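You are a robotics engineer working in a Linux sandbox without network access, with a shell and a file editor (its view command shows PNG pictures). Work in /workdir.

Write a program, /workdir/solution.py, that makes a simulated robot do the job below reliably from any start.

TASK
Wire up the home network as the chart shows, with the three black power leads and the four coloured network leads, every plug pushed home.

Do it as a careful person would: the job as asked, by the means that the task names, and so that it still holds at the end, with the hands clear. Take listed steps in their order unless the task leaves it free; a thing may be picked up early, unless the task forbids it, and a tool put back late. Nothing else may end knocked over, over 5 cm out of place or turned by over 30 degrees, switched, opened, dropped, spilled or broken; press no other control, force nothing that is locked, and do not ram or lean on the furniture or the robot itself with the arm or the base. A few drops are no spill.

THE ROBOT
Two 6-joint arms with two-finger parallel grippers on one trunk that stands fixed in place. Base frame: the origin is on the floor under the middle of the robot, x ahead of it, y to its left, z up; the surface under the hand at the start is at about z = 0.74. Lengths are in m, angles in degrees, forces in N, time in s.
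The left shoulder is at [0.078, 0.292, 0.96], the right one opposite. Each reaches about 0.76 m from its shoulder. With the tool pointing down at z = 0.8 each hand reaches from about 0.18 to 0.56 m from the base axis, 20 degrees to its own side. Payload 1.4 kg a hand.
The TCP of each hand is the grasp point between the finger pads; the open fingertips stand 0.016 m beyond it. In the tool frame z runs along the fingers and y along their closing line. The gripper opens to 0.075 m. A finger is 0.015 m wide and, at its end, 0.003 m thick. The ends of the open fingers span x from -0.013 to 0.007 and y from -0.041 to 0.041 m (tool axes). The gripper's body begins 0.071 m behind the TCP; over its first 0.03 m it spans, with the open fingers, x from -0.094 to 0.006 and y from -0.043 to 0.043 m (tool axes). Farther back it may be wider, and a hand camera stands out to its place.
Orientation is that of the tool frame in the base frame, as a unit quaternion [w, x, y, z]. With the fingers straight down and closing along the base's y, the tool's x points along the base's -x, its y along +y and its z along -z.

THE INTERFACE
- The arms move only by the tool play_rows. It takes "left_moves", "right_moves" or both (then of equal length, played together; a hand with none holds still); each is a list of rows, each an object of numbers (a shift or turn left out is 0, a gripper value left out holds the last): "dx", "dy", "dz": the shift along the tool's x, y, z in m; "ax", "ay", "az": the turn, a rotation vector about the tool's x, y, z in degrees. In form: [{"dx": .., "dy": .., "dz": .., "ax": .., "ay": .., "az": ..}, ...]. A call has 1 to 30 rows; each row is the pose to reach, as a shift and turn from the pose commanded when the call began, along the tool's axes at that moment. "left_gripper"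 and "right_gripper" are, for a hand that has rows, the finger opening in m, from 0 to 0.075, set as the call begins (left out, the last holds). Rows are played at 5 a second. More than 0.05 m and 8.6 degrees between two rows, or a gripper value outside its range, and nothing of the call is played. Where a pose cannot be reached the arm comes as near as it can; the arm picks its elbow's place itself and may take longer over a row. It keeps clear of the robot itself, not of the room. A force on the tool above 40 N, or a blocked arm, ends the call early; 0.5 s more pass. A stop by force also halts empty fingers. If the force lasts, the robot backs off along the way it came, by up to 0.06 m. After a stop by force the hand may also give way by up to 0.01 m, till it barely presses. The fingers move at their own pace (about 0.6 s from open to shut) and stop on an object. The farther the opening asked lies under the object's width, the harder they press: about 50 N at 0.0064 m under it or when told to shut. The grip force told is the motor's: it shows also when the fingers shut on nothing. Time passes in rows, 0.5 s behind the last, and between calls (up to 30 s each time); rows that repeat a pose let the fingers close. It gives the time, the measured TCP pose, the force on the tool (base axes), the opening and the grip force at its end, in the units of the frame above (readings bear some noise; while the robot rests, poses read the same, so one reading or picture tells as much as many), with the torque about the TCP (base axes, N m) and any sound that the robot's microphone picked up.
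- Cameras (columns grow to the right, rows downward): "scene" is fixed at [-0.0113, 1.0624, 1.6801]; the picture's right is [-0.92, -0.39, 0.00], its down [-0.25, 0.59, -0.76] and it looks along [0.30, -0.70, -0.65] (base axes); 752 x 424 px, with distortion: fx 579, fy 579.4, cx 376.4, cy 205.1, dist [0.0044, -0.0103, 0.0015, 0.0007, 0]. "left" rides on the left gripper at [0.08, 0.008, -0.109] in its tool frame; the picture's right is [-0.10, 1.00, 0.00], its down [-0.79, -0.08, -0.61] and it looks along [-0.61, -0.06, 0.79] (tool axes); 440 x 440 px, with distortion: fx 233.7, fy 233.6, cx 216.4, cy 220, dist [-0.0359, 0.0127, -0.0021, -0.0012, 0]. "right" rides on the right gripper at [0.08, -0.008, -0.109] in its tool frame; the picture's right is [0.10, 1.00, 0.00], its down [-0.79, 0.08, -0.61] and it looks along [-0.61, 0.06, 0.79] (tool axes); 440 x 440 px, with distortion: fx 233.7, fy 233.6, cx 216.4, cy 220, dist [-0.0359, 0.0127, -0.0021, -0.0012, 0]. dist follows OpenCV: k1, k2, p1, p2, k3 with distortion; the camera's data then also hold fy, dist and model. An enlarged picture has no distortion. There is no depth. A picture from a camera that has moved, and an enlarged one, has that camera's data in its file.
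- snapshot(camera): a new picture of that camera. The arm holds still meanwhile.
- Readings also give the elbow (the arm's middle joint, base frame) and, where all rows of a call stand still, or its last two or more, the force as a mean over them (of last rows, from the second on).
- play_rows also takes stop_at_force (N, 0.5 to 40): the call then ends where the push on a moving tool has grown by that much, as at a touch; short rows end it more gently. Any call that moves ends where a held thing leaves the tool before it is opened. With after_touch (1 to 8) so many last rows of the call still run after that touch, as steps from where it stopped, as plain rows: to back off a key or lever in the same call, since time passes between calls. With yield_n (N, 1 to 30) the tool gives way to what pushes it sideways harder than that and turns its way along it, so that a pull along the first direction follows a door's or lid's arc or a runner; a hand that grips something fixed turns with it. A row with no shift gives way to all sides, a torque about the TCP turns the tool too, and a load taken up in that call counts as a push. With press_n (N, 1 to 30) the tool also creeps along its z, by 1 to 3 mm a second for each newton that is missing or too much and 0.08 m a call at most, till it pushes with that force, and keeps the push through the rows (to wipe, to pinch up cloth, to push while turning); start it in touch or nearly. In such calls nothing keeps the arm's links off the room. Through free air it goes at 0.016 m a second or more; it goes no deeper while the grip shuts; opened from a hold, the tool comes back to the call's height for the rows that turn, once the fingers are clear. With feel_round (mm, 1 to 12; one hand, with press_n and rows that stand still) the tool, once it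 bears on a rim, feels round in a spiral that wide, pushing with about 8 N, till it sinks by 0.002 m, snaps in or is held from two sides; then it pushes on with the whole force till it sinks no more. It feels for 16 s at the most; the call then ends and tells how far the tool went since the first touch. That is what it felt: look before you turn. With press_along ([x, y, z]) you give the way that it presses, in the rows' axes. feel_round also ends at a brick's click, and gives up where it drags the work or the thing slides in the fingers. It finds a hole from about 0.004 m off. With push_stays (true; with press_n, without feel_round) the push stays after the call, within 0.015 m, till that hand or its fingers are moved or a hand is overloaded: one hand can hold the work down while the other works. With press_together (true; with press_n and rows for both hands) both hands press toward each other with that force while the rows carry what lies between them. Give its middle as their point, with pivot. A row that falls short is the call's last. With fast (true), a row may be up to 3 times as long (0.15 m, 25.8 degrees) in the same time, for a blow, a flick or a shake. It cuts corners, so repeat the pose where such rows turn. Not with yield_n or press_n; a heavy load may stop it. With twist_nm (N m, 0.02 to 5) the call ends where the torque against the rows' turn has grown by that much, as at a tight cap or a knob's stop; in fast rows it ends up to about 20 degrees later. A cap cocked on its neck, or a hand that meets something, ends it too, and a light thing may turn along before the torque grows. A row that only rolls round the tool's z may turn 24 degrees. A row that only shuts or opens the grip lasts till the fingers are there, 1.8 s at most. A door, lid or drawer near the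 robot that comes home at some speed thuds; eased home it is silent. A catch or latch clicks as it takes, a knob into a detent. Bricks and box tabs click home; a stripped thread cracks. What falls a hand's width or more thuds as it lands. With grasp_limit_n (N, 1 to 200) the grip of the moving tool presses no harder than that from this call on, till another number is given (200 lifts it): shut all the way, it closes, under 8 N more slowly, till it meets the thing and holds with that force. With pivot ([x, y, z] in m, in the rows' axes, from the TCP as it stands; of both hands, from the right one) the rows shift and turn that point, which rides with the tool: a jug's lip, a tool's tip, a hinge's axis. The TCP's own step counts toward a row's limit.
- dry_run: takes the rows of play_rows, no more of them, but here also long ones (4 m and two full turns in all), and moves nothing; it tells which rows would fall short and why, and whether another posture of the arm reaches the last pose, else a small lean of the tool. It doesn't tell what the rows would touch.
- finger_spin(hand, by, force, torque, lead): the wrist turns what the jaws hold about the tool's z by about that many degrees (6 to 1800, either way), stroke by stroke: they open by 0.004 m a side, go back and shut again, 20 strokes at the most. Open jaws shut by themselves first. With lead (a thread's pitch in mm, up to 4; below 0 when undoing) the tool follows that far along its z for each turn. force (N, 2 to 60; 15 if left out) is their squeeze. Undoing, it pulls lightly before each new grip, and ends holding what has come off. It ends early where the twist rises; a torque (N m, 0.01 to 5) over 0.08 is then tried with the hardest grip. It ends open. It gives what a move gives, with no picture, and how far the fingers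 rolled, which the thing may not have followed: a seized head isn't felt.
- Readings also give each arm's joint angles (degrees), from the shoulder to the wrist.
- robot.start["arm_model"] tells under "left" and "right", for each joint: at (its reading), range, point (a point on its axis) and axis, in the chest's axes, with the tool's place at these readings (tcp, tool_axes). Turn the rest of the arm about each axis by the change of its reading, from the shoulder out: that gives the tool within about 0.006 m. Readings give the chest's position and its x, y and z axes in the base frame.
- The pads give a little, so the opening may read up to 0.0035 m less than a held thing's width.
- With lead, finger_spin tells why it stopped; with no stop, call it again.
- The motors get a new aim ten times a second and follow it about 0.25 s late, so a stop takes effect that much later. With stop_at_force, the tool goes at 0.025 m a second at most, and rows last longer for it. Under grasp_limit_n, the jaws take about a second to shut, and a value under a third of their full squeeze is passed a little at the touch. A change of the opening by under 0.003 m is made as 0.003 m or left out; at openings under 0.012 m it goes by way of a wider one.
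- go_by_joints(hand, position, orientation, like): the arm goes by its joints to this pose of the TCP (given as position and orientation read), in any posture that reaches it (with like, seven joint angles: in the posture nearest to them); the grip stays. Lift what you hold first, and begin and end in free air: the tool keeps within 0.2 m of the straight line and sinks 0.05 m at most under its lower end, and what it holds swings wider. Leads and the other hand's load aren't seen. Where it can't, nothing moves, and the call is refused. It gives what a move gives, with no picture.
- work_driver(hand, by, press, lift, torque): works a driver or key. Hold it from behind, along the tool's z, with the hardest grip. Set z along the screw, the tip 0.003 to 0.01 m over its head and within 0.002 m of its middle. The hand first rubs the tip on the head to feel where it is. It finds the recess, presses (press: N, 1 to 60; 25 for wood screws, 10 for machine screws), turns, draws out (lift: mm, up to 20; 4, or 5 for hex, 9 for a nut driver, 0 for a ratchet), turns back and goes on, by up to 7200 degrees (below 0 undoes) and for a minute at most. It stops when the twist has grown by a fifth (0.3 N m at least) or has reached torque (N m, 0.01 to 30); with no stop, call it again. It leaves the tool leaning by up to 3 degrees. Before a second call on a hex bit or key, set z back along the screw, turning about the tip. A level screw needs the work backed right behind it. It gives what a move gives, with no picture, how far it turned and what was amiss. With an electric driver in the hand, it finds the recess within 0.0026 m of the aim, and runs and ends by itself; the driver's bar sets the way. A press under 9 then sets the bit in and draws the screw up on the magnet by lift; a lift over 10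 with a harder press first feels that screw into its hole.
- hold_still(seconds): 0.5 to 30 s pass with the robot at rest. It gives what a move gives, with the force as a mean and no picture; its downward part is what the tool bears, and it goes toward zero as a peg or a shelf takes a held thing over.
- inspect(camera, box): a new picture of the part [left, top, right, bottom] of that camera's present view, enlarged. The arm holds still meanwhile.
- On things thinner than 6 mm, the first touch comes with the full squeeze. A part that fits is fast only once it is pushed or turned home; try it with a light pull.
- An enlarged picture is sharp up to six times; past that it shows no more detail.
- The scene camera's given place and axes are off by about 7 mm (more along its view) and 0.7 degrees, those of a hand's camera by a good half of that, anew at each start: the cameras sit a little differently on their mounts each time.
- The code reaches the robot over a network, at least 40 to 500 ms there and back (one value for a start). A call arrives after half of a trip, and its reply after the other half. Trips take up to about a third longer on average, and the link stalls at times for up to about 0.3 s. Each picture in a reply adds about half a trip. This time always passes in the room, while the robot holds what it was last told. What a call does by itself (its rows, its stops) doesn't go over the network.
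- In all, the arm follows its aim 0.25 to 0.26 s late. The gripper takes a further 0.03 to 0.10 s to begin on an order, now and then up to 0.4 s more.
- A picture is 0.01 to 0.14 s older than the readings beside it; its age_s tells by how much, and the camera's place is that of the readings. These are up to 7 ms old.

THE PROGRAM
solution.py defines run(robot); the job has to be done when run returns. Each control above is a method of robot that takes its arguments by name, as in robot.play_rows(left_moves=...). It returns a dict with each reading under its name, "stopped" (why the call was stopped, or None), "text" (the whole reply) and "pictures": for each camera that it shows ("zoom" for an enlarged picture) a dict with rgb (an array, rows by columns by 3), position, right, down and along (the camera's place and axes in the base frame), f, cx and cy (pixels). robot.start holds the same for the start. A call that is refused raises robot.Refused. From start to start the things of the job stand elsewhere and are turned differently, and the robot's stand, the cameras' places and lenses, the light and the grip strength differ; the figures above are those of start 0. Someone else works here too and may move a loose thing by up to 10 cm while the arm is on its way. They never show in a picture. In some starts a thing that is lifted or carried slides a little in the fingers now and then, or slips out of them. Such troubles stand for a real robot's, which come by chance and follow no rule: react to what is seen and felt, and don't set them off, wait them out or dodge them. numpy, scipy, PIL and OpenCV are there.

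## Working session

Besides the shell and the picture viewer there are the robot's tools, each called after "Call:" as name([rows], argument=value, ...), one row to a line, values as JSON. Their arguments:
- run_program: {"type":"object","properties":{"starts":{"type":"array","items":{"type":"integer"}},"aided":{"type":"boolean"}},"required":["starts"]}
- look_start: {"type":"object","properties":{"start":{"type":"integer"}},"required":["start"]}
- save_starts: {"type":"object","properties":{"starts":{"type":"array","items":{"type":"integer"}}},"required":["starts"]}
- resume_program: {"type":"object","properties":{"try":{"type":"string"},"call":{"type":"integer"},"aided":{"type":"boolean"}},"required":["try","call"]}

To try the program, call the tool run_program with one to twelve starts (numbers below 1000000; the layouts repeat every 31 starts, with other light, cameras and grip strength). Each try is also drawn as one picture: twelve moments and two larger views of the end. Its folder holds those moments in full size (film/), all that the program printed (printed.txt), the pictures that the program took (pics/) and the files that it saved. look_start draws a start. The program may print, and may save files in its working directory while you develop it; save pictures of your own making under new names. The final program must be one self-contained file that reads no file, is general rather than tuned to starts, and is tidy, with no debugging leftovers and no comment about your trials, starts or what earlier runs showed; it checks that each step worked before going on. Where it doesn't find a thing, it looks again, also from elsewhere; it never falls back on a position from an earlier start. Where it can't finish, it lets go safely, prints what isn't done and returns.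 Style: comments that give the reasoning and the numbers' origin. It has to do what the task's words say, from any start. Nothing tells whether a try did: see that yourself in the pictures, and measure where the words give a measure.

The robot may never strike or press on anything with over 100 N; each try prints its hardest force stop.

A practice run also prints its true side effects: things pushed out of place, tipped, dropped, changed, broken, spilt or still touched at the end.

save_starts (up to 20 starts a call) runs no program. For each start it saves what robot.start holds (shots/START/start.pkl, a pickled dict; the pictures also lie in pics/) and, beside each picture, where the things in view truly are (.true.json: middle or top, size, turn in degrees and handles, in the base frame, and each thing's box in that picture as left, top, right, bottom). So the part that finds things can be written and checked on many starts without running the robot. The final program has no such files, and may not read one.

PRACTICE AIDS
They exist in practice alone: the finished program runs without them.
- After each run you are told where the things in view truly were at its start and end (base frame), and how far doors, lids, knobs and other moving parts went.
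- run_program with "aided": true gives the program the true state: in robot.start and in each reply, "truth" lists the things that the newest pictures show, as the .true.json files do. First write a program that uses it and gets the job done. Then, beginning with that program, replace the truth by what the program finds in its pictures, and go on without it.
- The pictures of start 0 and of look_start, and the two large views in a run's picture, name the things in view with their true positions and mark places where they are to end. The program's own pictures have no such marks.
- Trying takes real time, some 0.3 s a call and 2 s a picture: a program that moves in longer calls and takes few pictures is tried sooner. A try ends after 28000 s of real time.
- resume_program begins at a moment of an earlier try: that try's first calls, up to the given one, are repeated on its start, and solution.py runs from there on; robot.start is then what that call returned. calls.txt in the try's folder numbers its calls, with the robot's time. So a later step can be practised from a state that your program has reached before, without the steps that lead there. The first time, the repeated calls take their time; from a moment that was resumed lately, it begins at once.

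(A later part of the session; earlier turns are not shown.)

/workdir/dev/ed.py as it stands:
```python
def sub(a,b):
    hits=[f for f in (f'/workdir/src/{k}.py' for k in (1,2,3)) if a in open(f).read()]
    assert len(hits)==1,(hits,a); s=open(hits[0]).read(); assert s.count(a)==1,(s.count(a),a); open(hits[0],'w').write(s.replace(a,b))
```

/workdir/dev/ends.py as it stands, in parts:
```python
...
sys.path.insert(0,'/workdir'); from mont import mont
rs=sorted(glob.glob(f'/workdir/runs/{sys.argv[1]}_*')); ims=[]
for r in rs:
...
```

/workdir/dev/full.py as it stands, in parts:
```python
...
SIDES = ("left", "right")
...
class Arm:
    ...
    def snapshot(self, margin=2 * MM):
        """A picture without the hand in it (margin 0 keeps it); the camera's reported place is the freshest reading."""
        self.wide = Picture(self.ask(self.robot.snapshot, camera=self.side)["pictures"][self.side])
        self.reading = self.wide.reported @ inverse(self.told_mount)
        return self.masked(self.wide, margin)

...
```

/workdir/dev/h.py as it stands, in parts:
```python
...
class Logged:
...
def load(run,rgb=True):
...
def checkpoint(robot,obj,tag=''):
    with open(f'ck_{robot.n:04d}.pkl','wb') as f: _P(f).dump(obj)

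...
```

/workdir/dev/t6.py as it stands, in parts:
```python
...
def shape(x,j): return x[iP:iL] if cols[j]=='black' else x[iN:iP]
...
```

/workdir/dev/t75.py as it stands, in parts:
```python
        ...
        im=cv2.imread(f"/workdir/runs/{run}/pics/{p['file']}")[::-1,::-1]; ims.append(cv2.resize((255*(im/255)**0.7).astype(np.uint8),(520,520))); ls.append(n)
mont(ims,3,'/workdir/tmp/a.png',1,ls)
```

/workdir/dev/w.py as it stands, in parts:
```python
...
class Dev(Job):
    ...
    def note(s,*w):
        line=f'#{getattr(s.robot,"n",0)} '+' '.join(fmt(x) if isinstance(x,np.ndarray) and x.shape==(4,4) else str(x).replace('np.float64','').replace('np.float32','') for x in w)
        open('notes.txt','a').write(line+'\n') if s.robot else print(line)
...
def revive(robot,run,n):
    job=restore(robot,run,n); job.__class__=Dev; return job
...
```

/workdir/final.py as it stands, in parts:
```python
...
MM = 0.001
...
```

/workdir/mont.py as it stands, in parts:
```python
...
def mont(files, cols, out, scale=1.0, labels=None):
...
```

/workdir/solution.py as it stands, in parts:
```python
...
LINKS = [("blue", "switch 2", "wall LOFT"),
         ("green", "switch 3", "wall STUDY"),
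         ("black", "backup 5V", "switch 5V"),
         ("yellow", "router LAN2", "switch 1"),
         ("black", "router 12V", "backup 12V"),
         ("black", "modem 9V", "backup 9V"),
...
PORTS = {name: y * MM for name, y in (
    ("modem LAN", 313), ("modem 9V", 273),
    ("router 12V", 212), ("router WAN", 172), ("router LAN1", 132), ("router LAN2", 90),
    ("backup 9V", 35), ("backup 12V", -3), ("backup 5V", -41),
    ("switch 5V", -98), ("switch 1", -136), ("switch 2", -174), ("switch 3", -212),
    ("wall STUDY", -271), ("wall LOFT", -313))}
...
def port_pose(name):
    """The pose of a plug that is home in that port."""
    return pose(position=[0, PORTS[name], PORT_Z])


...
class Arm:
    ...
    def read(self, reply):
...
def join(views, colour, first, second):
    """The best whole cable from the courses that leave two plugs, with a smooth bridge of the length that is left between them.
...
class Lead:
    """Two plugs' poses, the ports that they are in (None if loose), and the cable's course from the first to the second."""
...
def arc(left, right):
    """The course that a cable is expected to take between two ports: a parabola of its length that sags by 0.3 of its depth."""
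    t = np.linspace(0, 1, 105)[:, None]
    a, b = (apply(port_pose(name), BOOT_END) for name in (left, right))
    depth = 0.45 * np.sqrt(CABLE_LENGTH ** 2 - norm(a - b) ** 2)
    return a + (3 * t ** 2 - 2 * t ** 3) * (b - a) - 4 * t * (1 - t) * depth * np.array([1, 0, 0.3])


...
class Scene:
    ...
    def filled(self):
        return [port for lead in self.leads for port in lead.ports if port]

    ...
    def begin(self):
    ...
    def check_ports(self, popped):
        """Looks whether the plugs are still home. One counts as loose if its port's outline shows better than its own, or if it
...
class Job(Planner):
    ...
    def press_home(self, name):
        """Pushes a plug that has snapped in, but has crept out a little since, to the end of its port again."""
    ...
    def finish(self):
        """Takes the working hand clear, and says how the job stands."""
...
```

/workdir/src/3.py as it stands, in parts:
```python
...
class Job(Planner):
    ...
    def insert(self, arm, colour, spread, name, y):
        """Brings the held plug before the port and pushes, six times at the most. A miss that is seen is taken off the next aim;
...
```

```bash
cd /workdir; cat > dev/ports.py <<'EOF'
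import cv2,glob,sys,numpy as np
rows=[]
for r in sorted(glob.glob(f'/workdir/runs/{sys.argv[1]}_*')):
    z=sorted(glob.glob(r+'/pics/*zoom*.png'),key=lambda f:int(f.split('/')[-1].split('_')[0]))[-14:]
    ims=[]
    for f in z:
        i=cv2.imread(f); h,w=i.shape[:2]; i=i[int(.25*h):int(.75*h),int(.25*w):int(.75*w)]
        i=(255*(i/255.)**0.7).astype(np.uint8)
        ims.append(cv2.resize(i,(110,110),interpolation=cv2.INTER_AREA))
    row=np.hstack(ims); cv2.putText(row,r[-3:],(2,14),0,0.5,(0,255,255),1); rows.append(row)
cv2.imwrite('/workdir/tmp/a.png',np.vstack(rows))
EOF
python dev/ports.py 054
```

```text
(no output)
```

View /workdir/tmp/a.png

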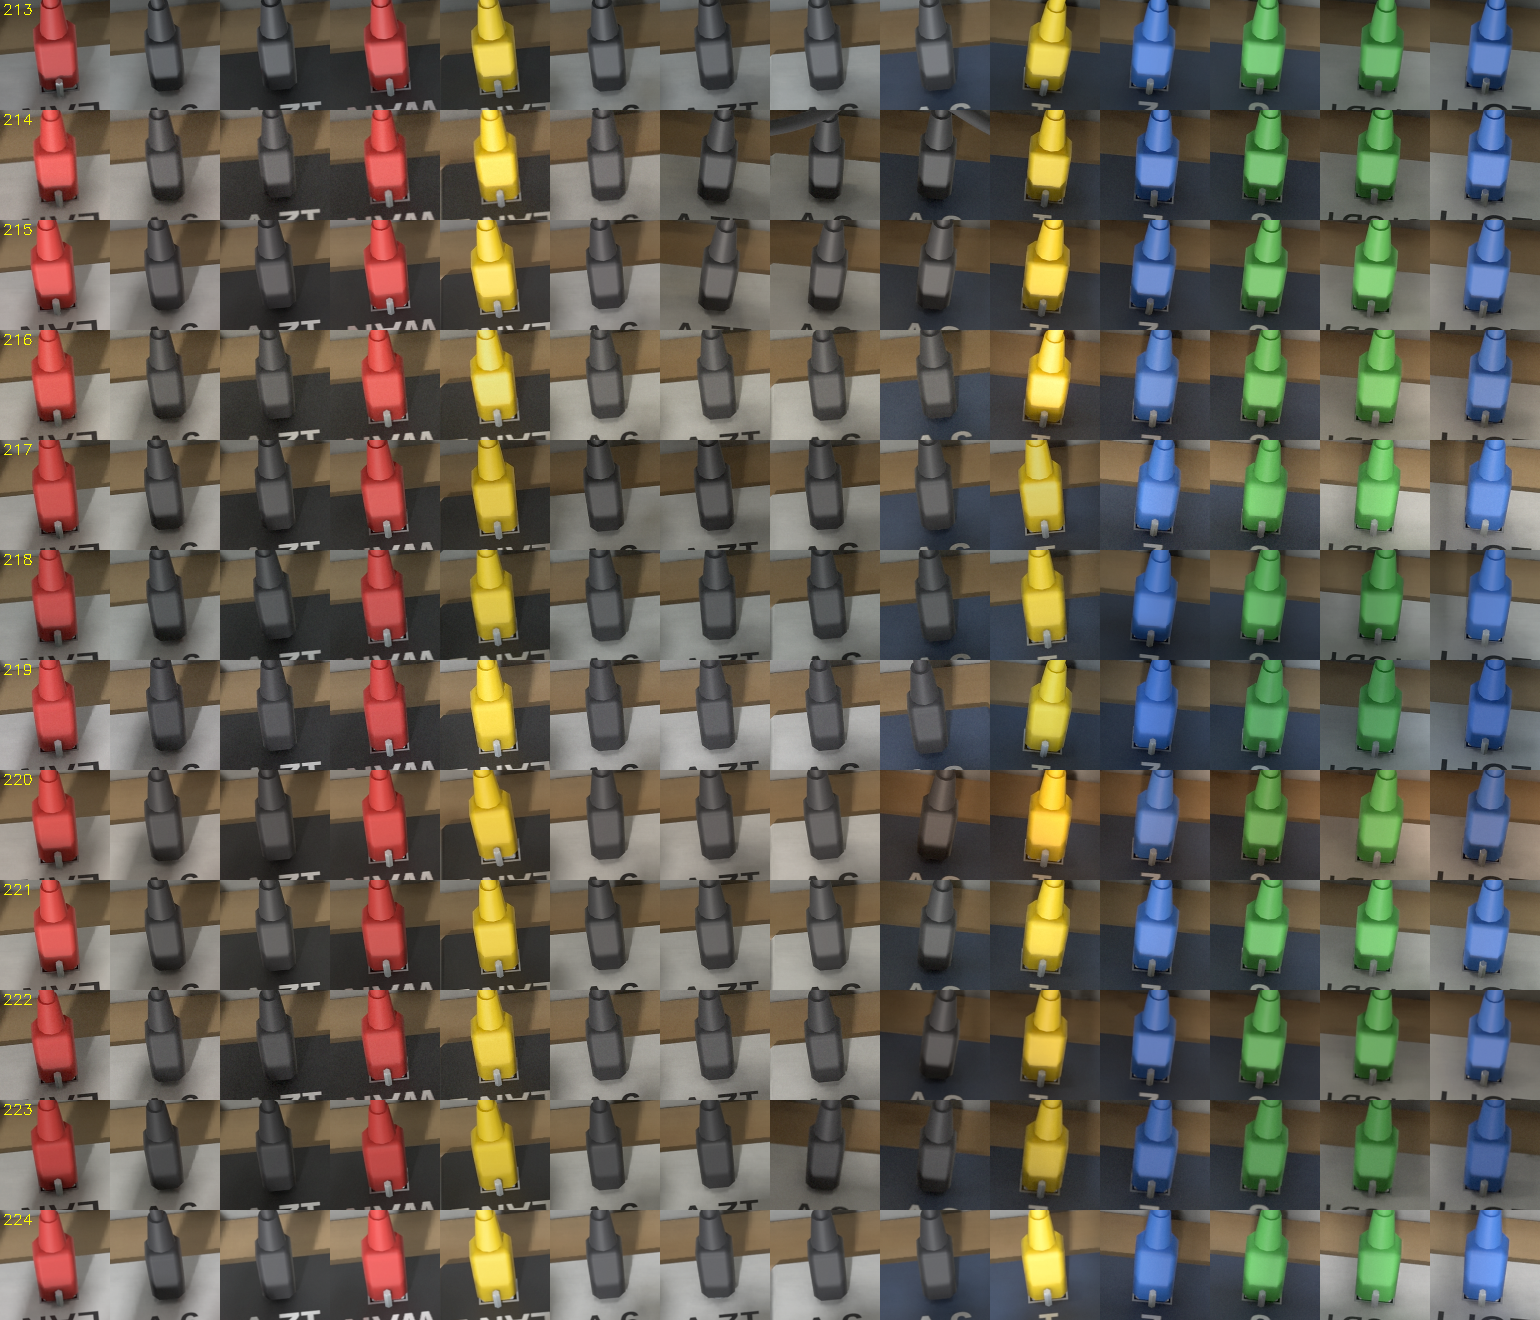

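```bash
cd /workdir; tail -1 runs/054_start224/calls.txt; tail -1 runs/054_start214/calls.txt; cat > dev/e27.py <<'EOF'
from w import *
def run(robot):
    robot=Logged(robot); job=Dev(robot)
    job.leads=[Lead(c,(port_pose(a),port_pose(b)),(a,b),arc(a,b)) for c,a,b in LINKS]
    job.begin(); job.check_ports(False)
    for name in sorted(job.filled(),key=lambda n:PORTS[n]):
        try: job.press_home(name)
        except Trouble as t: job.note('TROUBLE',t)
        job.note('sounds',[a.sounds for a in job.arms])
    job.check_ports(False); job.finish()
    L=[l for l in open('notes.txt').read().split('\n') if 'plug [' not in l and "[[], []]" not in l]
    P={}
    for l in L:
        if ' port ' in l: P.setdefault(l.split(' port ')[1].split(' [')[0],[]).append(l.split('[')[1].split()[0]+'/'+l.split('] ')[1].split()[0])
    print(P); print('\n'.join(l[:90] for l in L if ' port ' not in l and 'PRESS' not in l))
EOF
echo 'import sys; sys.path.insert(0,"/workdir/dev"); from e27 import run' > solution.py
```

```text
1128 1621.2 s play_rows
1131 1652.0 s play_rows
```

Call:
resume_program(try="054_start224", call=1128)

```text
start 224: the program crashed; ended at 1621 s after 0 calls; force stops 0; side effects: none; picture: runs/055_start224/film.png
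truly, at the start (base frame, m): network lead middle [0.336, 0.423, 0.743]; network plug middle [0.438, 0.458, 0.746], turned -85.0 degrees; network plug middle [0.442, 0.405, 0.746], turned -85.0 degrees; power lead middle [0.404, 0.362, 0.743]; power plug middle [0.508, 0.396, 0.746], turned -83.0 degrees; power plug middle [0.506, 0.345, 0.746], turned -85.0 degrees; power lead middle [0.404, 0.306, 0.745]; power plug middle [0.502, 0.265, 0.746], turned -125.0 degrees; power plug middle [0.47, 0.222, 0.746], turned -128.0 degrees; network lead middle [0.364, 0.109, 0.743]; network plug middle [0.456, 0.161, 0.746], turned -70.0 degrees; network plug middle [0.474, 0.11, 0.746], turned -70.0 degrees; power lead middle [0.381, -0.004, 0.743]; power plug middle [0.471, 0.054, 0.746], turned -73.0 degrees; power plug middle [0.488, 0.002, 0.746], turned -72.0 degrees; network lead middle [0.305, 0.041, 0.743]
truly, at the end (base frame, m): network lead middle [0.448, 0.37, 0.772]; network plug middle [0.546, 0.442, 0.785], turned -90.0 degrees; network plug middle [0.546, 0.301, 0.785], turned -91.0 degrees; power lead middle [0.466, 0.282, 0.774]; power plug middle [0.545, 0.402, 0.785], turned -89.0 degrees; power plug middle [0.545, 0.164, 0.785], turned -90.0 degrees; power lead middle [0.46, 0.233, 0.771]; power plug middle [0.545, 0.341, 0.785], turned -90.0 degrees; power plug middle [0.543, 0.126, 0.785], turned -91.0 degrees; network lead middle [0.462, 0.107, 0.773]; network plug middle [0.546, 0.219, 0.785], turned -89.0 degrees; network plug middle [0.546, -0.007, 0.785], turned -91.0 degrees; power lead middle [0.445, 0.062, 0.764]; power plug middle [0.545, 0.088, 0.785], turned -90.0 degrees; power plug middle [0.545, 0.031, 0.785], turned -90.0 degrees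; network lead middle [0.448, -0.113, 0.768]
Traceback (most recent call last):
  File "/workdir/dev/e27.py", line 3, in run
    robot=Logged(robot); job=Dev(robot)
                             ~~~^^^^^^^
  File "/workdir/dev/w.py", line 41, in __init__
    def __init__(s,robot): s.robot=robot; super().__init__(robot)
                                          ~~~~~~~~~~~~~~~~^^^^^^^
  File "/workdir/dev/full.py", line 1596, in __init__
    super().__init__(robot)
    ~~~~~~~~~~~~~~~~^^^^^^^
  File "/workdir/dev/full.py", line 1362, in __init__
    self.arms = [Arm(robot, side, self.belief) for side in SIDES]
                 ~~~^^^^^^^^^^^^^^^^^^^^^^^^^^
  File "/workdir/dev/full.py", line 738, in __init__
    self.told_mount = inverse(self.reading) @ Picture(robot.start["pictures"][side]).reported
                                                      ~~~~~~~~~~~~~~~~~~~~~~~^^^^^^
KeyError: 'left'
```

Call:
resume_program(try="054_start214", call=1131)

```text
start 214: the program crashed; ended at 1652 s after 0 calls; force stops 0; side effects: none; picture: runs/056_start214/film.png
truly, at the start (base frame, m): network lead middle [0.347, 0.278, 0.743]; network plug middle [0.44, 0.332, 0.746], turned -74.0 degrees; network plug middle [0.455, 0.28, 0.746], turned -74.0 degrees; power lead middle [0.37, 0.202, 0.743]; power plug middle [0.48, 0.213, 0.746], turned -92.0 degrees; power plug middle [0.464, 0.166, 0.746], turned -97.0 degrees; power lead middle [0.4, 0.107, 0.743]; power plug middle [0.505, 0.106, 0.746], turned -101.0 degrees; power plug middle [0.495, 0.057, 0.746], turned -106.0 degrees; network lead middle [0.375, 0.017, 0.743]; network plug middle [0.482, 0.003, 0.746], turned -112.0 degrees; network plug middle [0.462, -0.047, 0.746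], turned -112.0 degrees; power lead middle [0.418, -0.064, 0.747]; power plug middle [0.518, -0.062, 0.746], turned -98.0 degrees; power plug middle [0.511, -0.116, 0.746], turned -98.0 degrees; network lead middle [0.35, -0.167, 0.743]
truly, at the end (base frame, m): network lead middle [0.449, 0.22, 0.77]; network plug middle [0.547, 0.292, 0.785], turned -90.0 degrees; network plug middle [0.547, 0.151, 0.785], turned -90.0 degrees; power lead middle [0.466, 0.132, 0.773]; power plug middle [0.545, 0.252, 0.785], turned -90.0 degrees; power plug middle [0.545, 0.014, 0.785], turned -91.0 degrees; power lead middle [0.46, 0.083, 0.769]; power plug middle [0.545, 0.191, 0.785], turned -90.0 degrees; power plug middle [0.545, -0.024, 0.785], turned -90.0 degrees; network lead middle [0.463, -0.044, 0.771]; network plug middle [0.547, 0.069, 0.785], turned -90.0 degrees; network plug middle [0.546, -0.157, 0.785], turned -91.0 degrees; power lead middle [0.468, -0.125, 0.801]; power plug middle [0.545, -0.063, 0.785], turned -88.0 degrees; power plug middle [0.544, -0.119, 0.785], turned -90.0 degrees; network lead middle [0.448, -0.266, 0.768]
Traceback (most recent call last):
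  File "/workdir/dev/e27.py", line 3, in run
    robot=Logged(robot); job=Dev(robot)
                             ~~~^^^^^^^
  File "/workdir/dev/w.py", line 41, in __init__
    def __init__(s,robot): s.robot=robot; super().__init__(robot)
                                          ~~~~~~~~~~~~~~~~^^^^^^^
  File "/workdir/dev/full.py", line 1596, in __init__
    super().__init__(robot)
    ~~~~~~~~~~~~~~~~^^^^^^^
  File "/workdir/dev/full.py", line 1362, in __init__
    self.arms = [Arm(robot, side, self.belief) for side in SIDES]
                 ~~~^^^^^^^^^^^^^^^^^^^^^^^^^^
  File "/workdir/dev/full.py", line 738, in __init__
    self.told_mount = inverse(self.reading) @ Picture(robot.start["pictures"][side]).reported
                                                      ~~~~~~~~~~~~~~~~~~~~~~~^^^^^^
KeyError: 'left'
```

```bash
cd /workdir; python - <<'EOF'
s=open('dev/e27.py').read()
s=s.replace("    robot=Logged(robot); job=Dev(robot)\n","    pics={s:robot.snapshot(camera=s)['pictures'][s] for s in SIDES}\n    robot=Logged(robot); robot.start=dict(robot.start,pictures=pics); print(sorted(robot.start)); job=Dev(robot)\n")
s=s.replace("print(sorted(robot.start)); ","")
open('dev/e27.py','w').write(s)
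EOF
cd dev; python - <<'EOF'
from h import load
L=load('/workdir/runs/055_start224',rgb=False); print(sorted(L[0][2]))
EOF
```

```text
['arm_model', 'chest axes', 'chest position', 'clock', 'left_elbow', 'left_finger_force', 'left_finger_gap', 'left_force', 'left_ft_torque', 'left_joint angles', 'left_mean force', 'left_orientation', 'left_position', 'pictures', "right joints allow a turn about the tool's z of", 'right_elbow', 'right_finger_force', 'right_finger_gap', 'right_force', 'right_ft_torque', 'right_joint angles', 'right_mean force', 'right_orientation', 'right_position', 'stopped', 'text']
```

Call:
resume_program(try="054_start224", call=1128)

```text
start 224: the program crashed; ended at 1686 s after 26 calls; force stops 0; side effects: none; picture: runs/057_start224/film.png
truly, at the start (base frame, m): network lead middle [0.336, 0.423, 0.743]; network plug middle [0.438, 0.458, 0.746], turned -85.0 degrees; network plug middle [0.442, 0.405, 0.746], turned -85.0 degrees; power lead middle [0.404, 0.362, 0.743]; power plug middle [0.508, 0.396, 0.746], turned -83.0 degrees; power plug middle [0.506, 0.345, 0.746], turned -85.0 degrees; power lead middle [0.404, 0.306, 0.745]; power plug middle [0.502, 0.265, 0.746], turned -125.0 degrees; power plug middle [0.47, 0.222, 0.746], turned -128.0 degrees; network lead middle [0.364, 0.109, 0.743]; network plug middle [0.456, 0.161, 0.746], turned -70.0 degrees; network plug middle [0.474, 0.11, 0.746], turned -70.0 degrees; power lead middle [0.381, -0.004, 0.743]; power plug middle [0.471, 0.054, 0.746], turned -73.0 degrees; power plug middle [0.488, 0.002, 0.746], turned -72.0 degrees; network lead middle [0.305, 0.041, 0.743]
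truly, at the end (base frame, m): network lead middle [0.448, 0.37, 0.772]; network plug middle [0.546, 0.442, 0.785], turned -90.0 degrees; network plug middle [0.546, 0.301, 0.785], turned -91.0 degrees; power lead middle [0.466, 0.282, 0.774]; power plug middle [0.545, 0.402, 0.785], turned -89.0 degrees; power plug middle [0.545, 0.164, 0.785], turned -90.0 degrees; power lead middle [0.46, 0.233, 0.771]; power plug middle [0.545, 0.341, 0.785], turned -90.0 degrees; power plug middle [0.543, 0.126, 0.785], turned -91.0 degrees; network lead middle [0.462, 0.107, 0.773]; network plug middle [0.546, 0.219, 0.785], turned -89.0 degrees; network plug middle [0.546, -0.007, 0.785], turned -91.0 degrees; power lead middle [0.445, 0.062, 0.764]; power plug middle [0.545, 0.088, 0.785], turned -90.0 degrees; power plug middle [0.545, 0.031, 0.785], turned -90.0 degrees; network lead middle [0.448, -0.113, 0.768]
Traceback (most recent call last):
  File "/workdir/dev/e27.py", line 6, in run
    job.begin(); job.check_ports(False)
    ~~~~~~~~~^^
  File "/workdir/dev/full.py", line 1421, in begin
    raise Trouble("the rack wasn't found")
full.Trouble: the rack wasn't found
```

Call:
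resume_program(try="054_start214", call=1131)

```text
start 214: the program crashed; ended at 1714 s after 26 calls; force stops 0; side effects: none; picture: runs/058_start214/film.png
truly, at the start (base frame, m): network lead middle [0.347, 0.278, 0.743]; network plug middle [0.44, 0.332, 0.746], turned -74.0 degrees; network plug middle [0.455, 0.28, 0.746], turned -74.0 degrees; power lead middle [0.37, 0.202, 0.743]; power plug middle [0.48, 0.213, 0.746], turned -92.0 degrees; power plug middle [0.464, 0.166, 0.746], turned -97.0 degrees; power lead middle [0.4, 0.107, 0.743]; power plug middle [0.505, 0.106, 0.746], turned -101.0 degrees; power plug middle [0.495, 0.057, 0.746], turned -106.0 degrees; network lead middle [0.375, 0.017, 0.743]; network plug middle [0.482, 0.003, 0.746], turned -112.0 degrees; network plug middle [0.462, -0.047, 0.746], turned -112.0 degrees; power lead middle [0.418, -0.064, 0.747]; power plug middle [0.518, -0.062, 0.746], turned -98.0 degrees; power plug middle [0.511, -0.116, 0.746], turned -98.0 degrees; network lead middle [0.35, -0.167, 0.743]
truly, at the end (base frame, m): network lead middle [0.449, 0.22, 0.77]; network plug middle [0.547, 0.292, 0.785], turned -90.0 degrees; network plug middle [0.547, 0.151, 0.785], turned -90.0 degrees; power lead middle [0.466, 0.132, 0.773]; power plug middle [0.545, 0.252, 0.785], turned -90.0 degrees; power plug middle [0.545, 0.014, 0.785], turned -91.0 degrees; power lead middle [0.46, 0.083, 0.769]; power plug middle [0.545, 0.191, 0.785], turned -90.0 degrees; power plug middle [0.545, -0.024, 0.785], turned -90.0 degrees; network lead middle [0.463, -0.044, 0.771]; network plug middle [0.547, 0.069, 0.785], turned -90.0 degrees; network plug middle [0.546, -0.157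, 0.785], turned -91.0 degrees; power lead middle [0.468, -0.125, 0.801]; power plug middle [0.545, -0.063, 0.785], turned -88.0 degrees; power plug middle [0.544, -0.119, 0.785], turned -90.0 degrees; network lead middle [0.448, -0.266, 0.768]
Traceback (most recent call last):
  File "/workdir/dev/e27.py", line 6, in run
    job.begin(); job.check_ports(False)
    ~~~~~~~~~^^
  File "/workdir/dev/full.py", line 1421, in begin
    raise Trouble("the rack wasn't found")
full.Trouble: the rack wasn't found
```

```bash
cd /workdir; sed -n '/def see_rack/,/^# ---/p' src/2.py | head -60; grep -n "def find_rack" -A28 src/2.py | head -50; grep -n "def rack_edges" -A8 src/1.py
```

```text
    def see_rack(self, pictures, filled=(), guess=None, rough=1.0):
        """Takes in pictures of the rack that show it about where it is believed to be; tells whether they did."""
        edges = rack_edges(filled) + device_ends(self.camera()[:3, 3])
        return self.belief.observe(self.rack_in_camera, self.facing(), pictures, edges, (3, 2.5, 2, 1.5), guess, 0.5, rough)

    def find_rack(self, rough=1.0):
        """Looks for the rack in all the places where the filter allows it to be."""
        picture = self.snapshot(4 * MM)
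        T, H = self.rack_in_camera(), self.belief.slope(self.rack_in_camera, self.facing())
        spread = 1.5 * H @ self.belief.P @ H.T + variances(0.005, 0.002)
        for seed in range(3):
            found = locate_rack(picture, T, spread, self.facing(), seed)
            fits = [fit_rack(picture, rack_edges(), start, wide) for start, wide in ((found, False), (found, True), (T, False))]
            if self.see_rack([picture], guess=max(fits, key=lambda fit: fit[1])[0], rough=rough):
                return True
        return False


# ---------------------------------------------------------------------------------------------------------------------------------
305:    def find_rack(self, rough=1.0):
306-        """Looks for the rack in all the places where the filter allows it to be."""
307-        picture = self.snapshot(4 * MM)
308-        T, H = self.rack_in_camera(), self.belief.slope(self.rack_in_camera, self.facing())
309-        spread = 1.5 * H @ self.belief.P @ H.T + variances(0.005, 0.002)
310-        for seed in range(3):
311-            found = locate_rack(picture, T, spread, self.facing(), seed)
312-            fits = [fit_rack(picture, rack_edges(), start, wide) for start, wide in ((found, False), (found, True), (T, False))]
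313-            if self.see_rack([picture], guess=max(fits, key=lambda fit: fit[1])[0], rough=rough):
314-                return True
315-        return False
316-
317-
318-# ---------------------------------------------------------------------------------------------------------------------------------
319-# Tracing the leads in views of the table from several places
320-
321-COLOURS = tuple(HUES)
322-CHROMA = {"red": 0.9, "yellow": 1.0, "green": 0.52, "blue": 0.7}  # how far a lead's log colour lies from grey
323-CABLE_LENGTH, CABLE_STEP = 0.312, 0.006
324-STRAIN = 2.0  # the cost of a bend between two steps of a cable, by the radian squared; a step of the right colour earns up to 1
325-
326-# Spots along and across a plug's outline (mm from the body's middle), and whether they are of its colour.
327-TEMPLATE = np.array([(x, y, 1) for x in (8.5, 4, 0, -4, -8.5) for y in (-4.2, 0, 4.2)]
328-                    + [(x, 0, 1) for x in (-14, -18, -22, -26, -30)]
329-                    + [(x, y, -1) for x in (8, 0, -8) for y in (-10.5, 10.5)]
330-                    + [(x, y, -1) for x in (-21, -28) for y in (-6.5, 6.5)]
331-                    + [(x, y, -1) for x in (19, 23) for y in (-5.5, 5.5)] + [(28, 0, -1), (32, 0, -1)])
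332-
333-
342:def rack_edges(filled=()):
343-    """The empty ports, the board's foot, and the devices' lower and (rounded, so weaker) upper front edges."""
344-    edges = Edges.line([BOARD_X, -BOARD_Y, 0], [BOARD_X, BOARD_Y, 0], [0, 0, 1], WOOD, 6 * MM, 0.5)
345-    for left, right, _ in DEVICES.values():
346-        a, b = (left - 4) * MM, (right + 4) * MM
347-        edges += Edges.line([2 * MM, a, BOARD_Z], [2 * MM, b, BOARD_Z], [0, 0, -1], WOOD, 6 * MM, 0.5)
348-        edges += Edges.line([1.75 * MM, a, 68.3 * MM], [1.75 * MM, b, 68.3 * MM], [0, 0, 1], LIGHT, 6 * MM, 0.3)
349-    return sum((port_edges(name) for name in PORTS if name not in filled), edges)
350-
```

```bash
cd /workdir; cat > dev/e28.py <<'EOF'
from w import *
def run(robot):
    pics={s:robot.snapshot(camera=s)['pictures'][s] for s in SIDES}
    robot=Logged(robot); robot.start=dict(robot.start,pictures=pics); job=Dev(robot); job.begin(); robot.n=47; checkpoint(robot,job); print('ok')
EOF
echo 'import sys; sys.path.insert(0,"/workdir/dev"); from e28 import run' > solution.py
```

```text
(no output)
```

Call:
resume_program(try="054_start224", call=1)

```text
start 224: the program ran to its end; ended at 63 s after 49 calls; force stops 0; side effects: none; picture: runs/059_start224/film.png
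truly, at the start (base frame, m): network lead middle [0.336, 0.423, 0.743]; network plug middle [0.438, 0.458, 0.746], turned -85.0 degrees; network plug middle [0.442, 0.405, 0.746], turned -85.0 degrees; power lead middle [0.404, 0.362, 0.743]; power plug middle [0.508, 0.396, 0.746], turned -83.0 degrees; power plug middle [0.506, 0.345, 0.746], turned -85.0 degrees; power lead middle [0.404, 0.306, 0.745]; power plug middle [0.502, 0.265, 0.746], turned -125.0 degrees; power plug middle [0.47, 0.222, 0.746], turned -128.0 degrees; network lead middle [0.364, 0.109, 0.743]; network plug middle [0.456, 0.161, 0.746], turned -70.0 degrees; network plug middle [0.474, 0.11, 0.746], turned -70.0 degrees; power lead middle [0.381, -0.004, 0.743]; power plug middle [0.471, 0.054, 0.746], turned -73.0 degrees; power plug middle [0.488, 0.002, 0.746], turned -72.0 degrees; network lead middle [0.305, 0.041, 0.743]
truly, at the end (base frame, m): network lead middle [0.336, 0.423, 0.743]; network plug middle [0.438, 0.458, 0.746], turned -85.0 degrees; network plug middle [0.442, 0.405, 0.746], turned -85.0 degrees; power lead middle [0.404, 0.362, 0.743]; power plug middle [0.508, 0.396, 0.746], turned -83.0 degrees; power plug middle [0.506, 0.345, 0.746], turned -85.0 degrees; power lead middle [0.404, 0.306, 0.745]; power plug middle [0.502, 0.265, 0.746], turned -125.0 degrees; power plug middle [0.47, 0.222, 0.746], turned -128.0 degrees; network lead middle [0.364, 0.109, 0.743]; network plug middle [0.456, 0.161, 0.746], turned -70.0 degrees; network plug middle [0.474, 0.11, 0.746], turned -70.0 degrees; power lead middle [0.381, -0.004, 0.743]; power plug middle [0.471, 0.054, 0.746], turned -73.0 degrees; power plug middle [0.488, 0.002, 0.746], turned -72.0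 degrees; network lead middle [0.305, 0.041, 0.743]
ok
```

```bash
cd /workdir; python - <<'EOF'
s=open('dev/e27.py').read()
a=s.index("    pics="); b=s.index("    for name in sorted")
s=s[:a]+"""    robot=Logged(robot); job=revive(robot,'059_start224',47); robot.n=0
    for arm in job.arms: arm.read(robot.start)
    job.leads=[Lead(c,(port_pose(a),port_pose(b)),(a,b),arc(a,b)) for c,a,b in LINKS]
    job.out=job.arms[0]; job.check_ports(False)
"""+s[b:]
open('dev/e27.py','w').write(s)
EOF
echo 'import sys; sys.path.insert(0,"/workdir/dev"); from e27 import run' > solution.py
```

```text
(no output)
```

Call:
resume_program(try="054_start224", call=1128)

```text
start 224: the program ran to its end; ended at 1941 s after 252 calls; force stops 0; side effects: none; picture: runs/060_start224/film.png
truly, at the start (base frame, m): network lead middle [0.336, 0.423, 0.743]; network plug middle [0.438, 0.458, 0.746], turned -85.0 degrees; network plug middle [0.442, 0.405, 0.746], turned -85.0 degrees; power lead middle [0.404, 0.362, 0.743]; power plug middle [0.508, 0.396, 0.746], turned -83.0 degrees; power plug middle [0.506, 0.345, 0.746], turned -85.0 degrees; power lead middle [0.404, 0.306, 0.745]; power plug middle [0.502, 0.265, 0.746], turned -125.0 degrees; power plug middle [0.47, 0.222, 0.746], turned -128.0 degrees; network lead middle [0.364, 0.109, 0.743]; network plug middle [0.456, 0.161, 0.746], turned -70.0 degrees; network plug middle [0.474, 0.11, 0.746], turned -70.0 degrees; power lead middle [0.381, -0.004, 0.743]; power plug middle [0.471, 0.054, 0.746], turned -73.0 degrees; power plug middle [0.488, 0.002, 0.746], turned -72.0 degrees; network lead middle [0.305, 0.041, 0.743]
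truly, at the end (base frame, m): network lead middle [0.448, 0.37, 0.771]; network plug middle [0.547, 0.442, 0.785], turned -90.0 degrees; network plug middle [0.546, 0.301, 0.785], turned -90.0 degrees; power lead middle [0.466, 0.282, 0.774]; power plug middle [0.545, 0.402, 0.785], turned -90.0 degrees; power plug middle [0.545, 0.164, 0.785], turned -90.0 degrees; power lead middle [0.46, 0.233, 0.771]; power plug middle [0.545, 0.341, 0.785], turned -90.0 degrees; power plug middle [0.545, 0.126, 0.785], turned -90.0 degrees; network lead middle [0.463, 0.107, 0.773]; network plug middle [0.547, 0.219, 0.785], turned -90.0 degrees; network plug middle [0.547, -0.007, 0.785], turned -90.0 degrees; power lead middle [0.445, 0.062, 0.764]; power plug middle [0.545, 0.088, 0.785], turned -90.0 degrees; power plug middle [0.545, 0.031, 0.785], turned -90.0 degrees; network lead middle [0.449, -0.113, 0.768]
All seven leads are plugged in as the chart shows.
{'modem LAN': ['1.5/0.85', '1.5/0.86'], 'modem 9V': ['1.1/0.93', '1./0.93'], 'router 12V': ['0.6/0.57', '-1.4/0.48'], 'router WAN': ['0.8/0.84', '0.9/0.82'], 'router LAN2': ['0.9/0.82', '1./0.81'], 'backup 9V': ['0.6/0.88', '0.5/0.9'], 'backup 12V': ['-0.4/0.9', '0.6/0.9'], 'backup 5V': ['0.3/0.91', '0.5/0.85'], 'switch 5V': ['0.2/0.5', '2.3/0.36'], 'switch 1': ['0.9/0.8', '0.9/0.83'], 'switch 2': ['0.6/0.77', '0.7/0.74'], 'switch 3': ['0.8/0.83', '0.8/0.84'], 'wall STUDY': ['0.1/0.8', '0.2/0.78'], 'wall LOFT': ['0.6/0.88', '0.4/0.89']}
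#51 shut 0.0128 [ 0.4 -1.   0.7] [-3.3 -1.2  1. ]
#63 shut 0.0128 [-0.3 -0.1 -0.5] [0.7 0.  1.4]
#75 shut 0.0128 [-1.  -0.4 -0.1] [-2.7 -1.6  2. ]
#87 shut 0.0128 [-0.4 -0.7 -0.8] [-3.4 -1.4  0.8]
#99 shut 0.0128 [-0.1  0.6  0.1] [ 0.2 -1.3  1. ]
#112 shut 0.0108 [0.1 0.4 0.1] [-0.7  0.7  1.9]
#123 shut 0.0108 [-0.2 -0.2  0.7] [-3.4  0.9  1.5]
#135 shut 0.0108 [ 0.4 -0.7  0.6] [-0.6  0.8  1.7]
#146 shut 0.0108 [-0.6 -0.2  0.2] [0.2 0.4 3.5]
#158 shut 0.0128 [ 0.4  0.8 -0.3] [-1.3  0.3  1. ]
#170 shut 0.0128 [ 0.3  0.7 -0.3] [0.  0.  1.6]
#182 shut 0.0108 [-0.7  0.1 -0.1] [-2.3 -0.1  0. ]
#194 shut 0.0108 [ 0.7  0.4 -0. ] [-1.9 -0.3  0.1]
#205 shut 0.0128 [0.2 0.4 0. ] [-0.4  0.3  3. ]
```

```bash
cd /workdir; cat runs/054_start218/printed.txt | head -3; python - <<'EOF'
import cv2,glob,json,numpy as np,sys
sys.path.insert(0,'/workdir'); from mont import mont
r='runs/054_start218'
calls=[l.split() for l in open(r+'/calls.txt')]
fs=sorted(glob.glob(r+'/film/*'))
print([f.split('/')[-1] for f in fs])
ims=[cv2.imread(f) for f in fs[4:]]
h,w=ims[0].shape[:2]
mont([i[int(.25*h):int(.95*h),int(.25*w):int(.85*w)] for i in ims],4,'tmp/a.png',1.0,[f.split('/')[-1] for f in fs[4:]])
ps=sorted(glob.glob(r+'/pics/*.png'),key=lambda f:int(f.split('/')[-1].split('_')[0])); print(len(ps),ps[300:303])
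EOF
```

```text
Looking afresh: the fingers didn't shut on the cable
Looking afresh: the fingers didn't shut on the cable
Looking afresh: the fingers didn't shut on the cable
['00_0s.png', '01_53s.png', '02_115s.png', '03_238s.png', '04_377s.png', '05_586s.png', '06_811s.png', '07_1007s.png', '08_1243s.png', '09_1696s.png', '10_2089s.png', '11_2474s.png']
627 ['runs/054_start218/pics/985_left.png', 'runs/054_start218/pics/987_left.png', 'runs/054_start218/pics/990_right.png']
```

View /workdir/tmp/a.png

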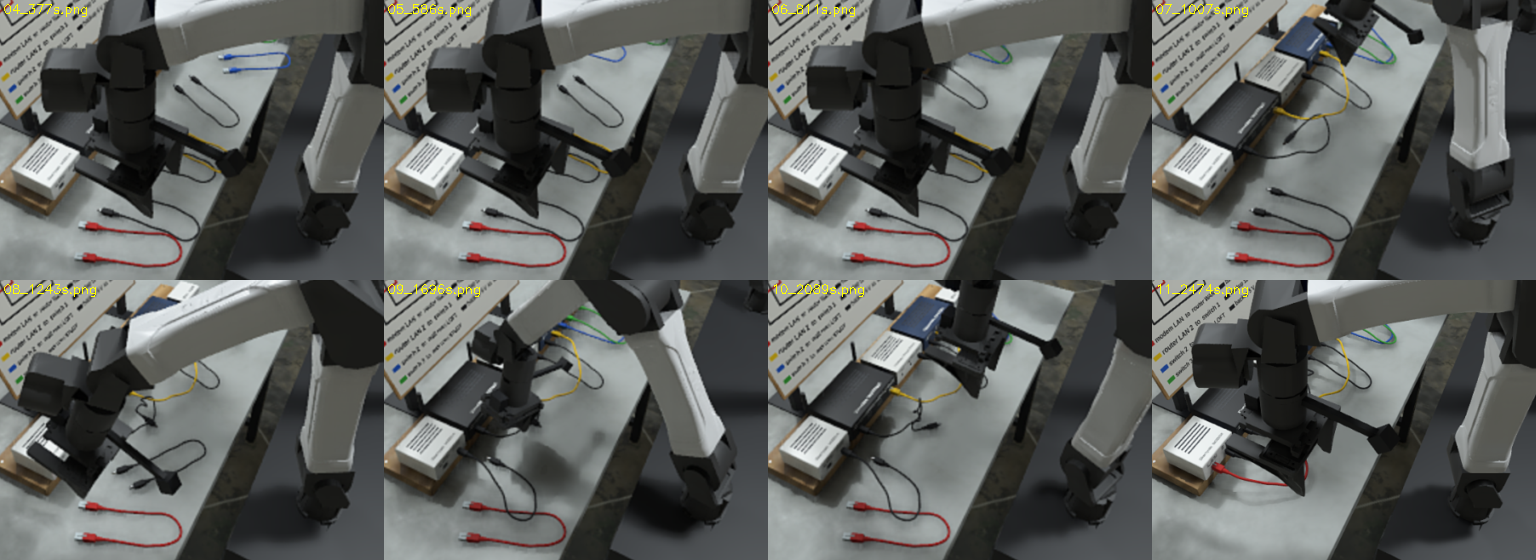

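```bash
cd /workdir; cat > /tmp/e.py <<'EOF'
from ed import sub
sub('''        Gives the ports whose plugs only seem to stand out by 1 mm or more; those that are quite home seem 0.6 mm deeper than home."""''',
'''        Gives the ports whose plugs stand out a little, by about 1 mm or more; the fit puts a plug 0.7 mm deeper than it is."""''')
sub('''if lead.ports[end] and x < -MM and share > 0.7]''','''if lead.ports[end] and x < -0.3 * MM and share > 0.6]''')
EOF
cd dev; python -c "exec(open('/tmp/e.py').read())"; cd ..; python build.py; diff bak_final_054.py final.py; cp final.py solution.py; cp final.py bak_final_061.py; rm -rf bak061src; cp -r src bak061src
```

```text
2170 lines; too long: []
unused ['run']
1546c1546
<         Gives the ports whose plugs only seem to stand out by 1 mm or more; those that are quite home seem 0.6 mm deeper than home."""
---
>         Gives the ports whose plugs stand out a little, by about 1 mm or more; the fit puts a plug 0.7 mm deeper than it is."""
1564c1564
<         return [lead.ports[end] for x, share, lead, end, _ in looks if lead.ports[end] and x < -MM and share > 0.7]
---
>         return [lead.ports[end] for x, share, lead, end, _ in looks if lead.ports[end] and x < -0.3 * MM and share > 0.6]
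```

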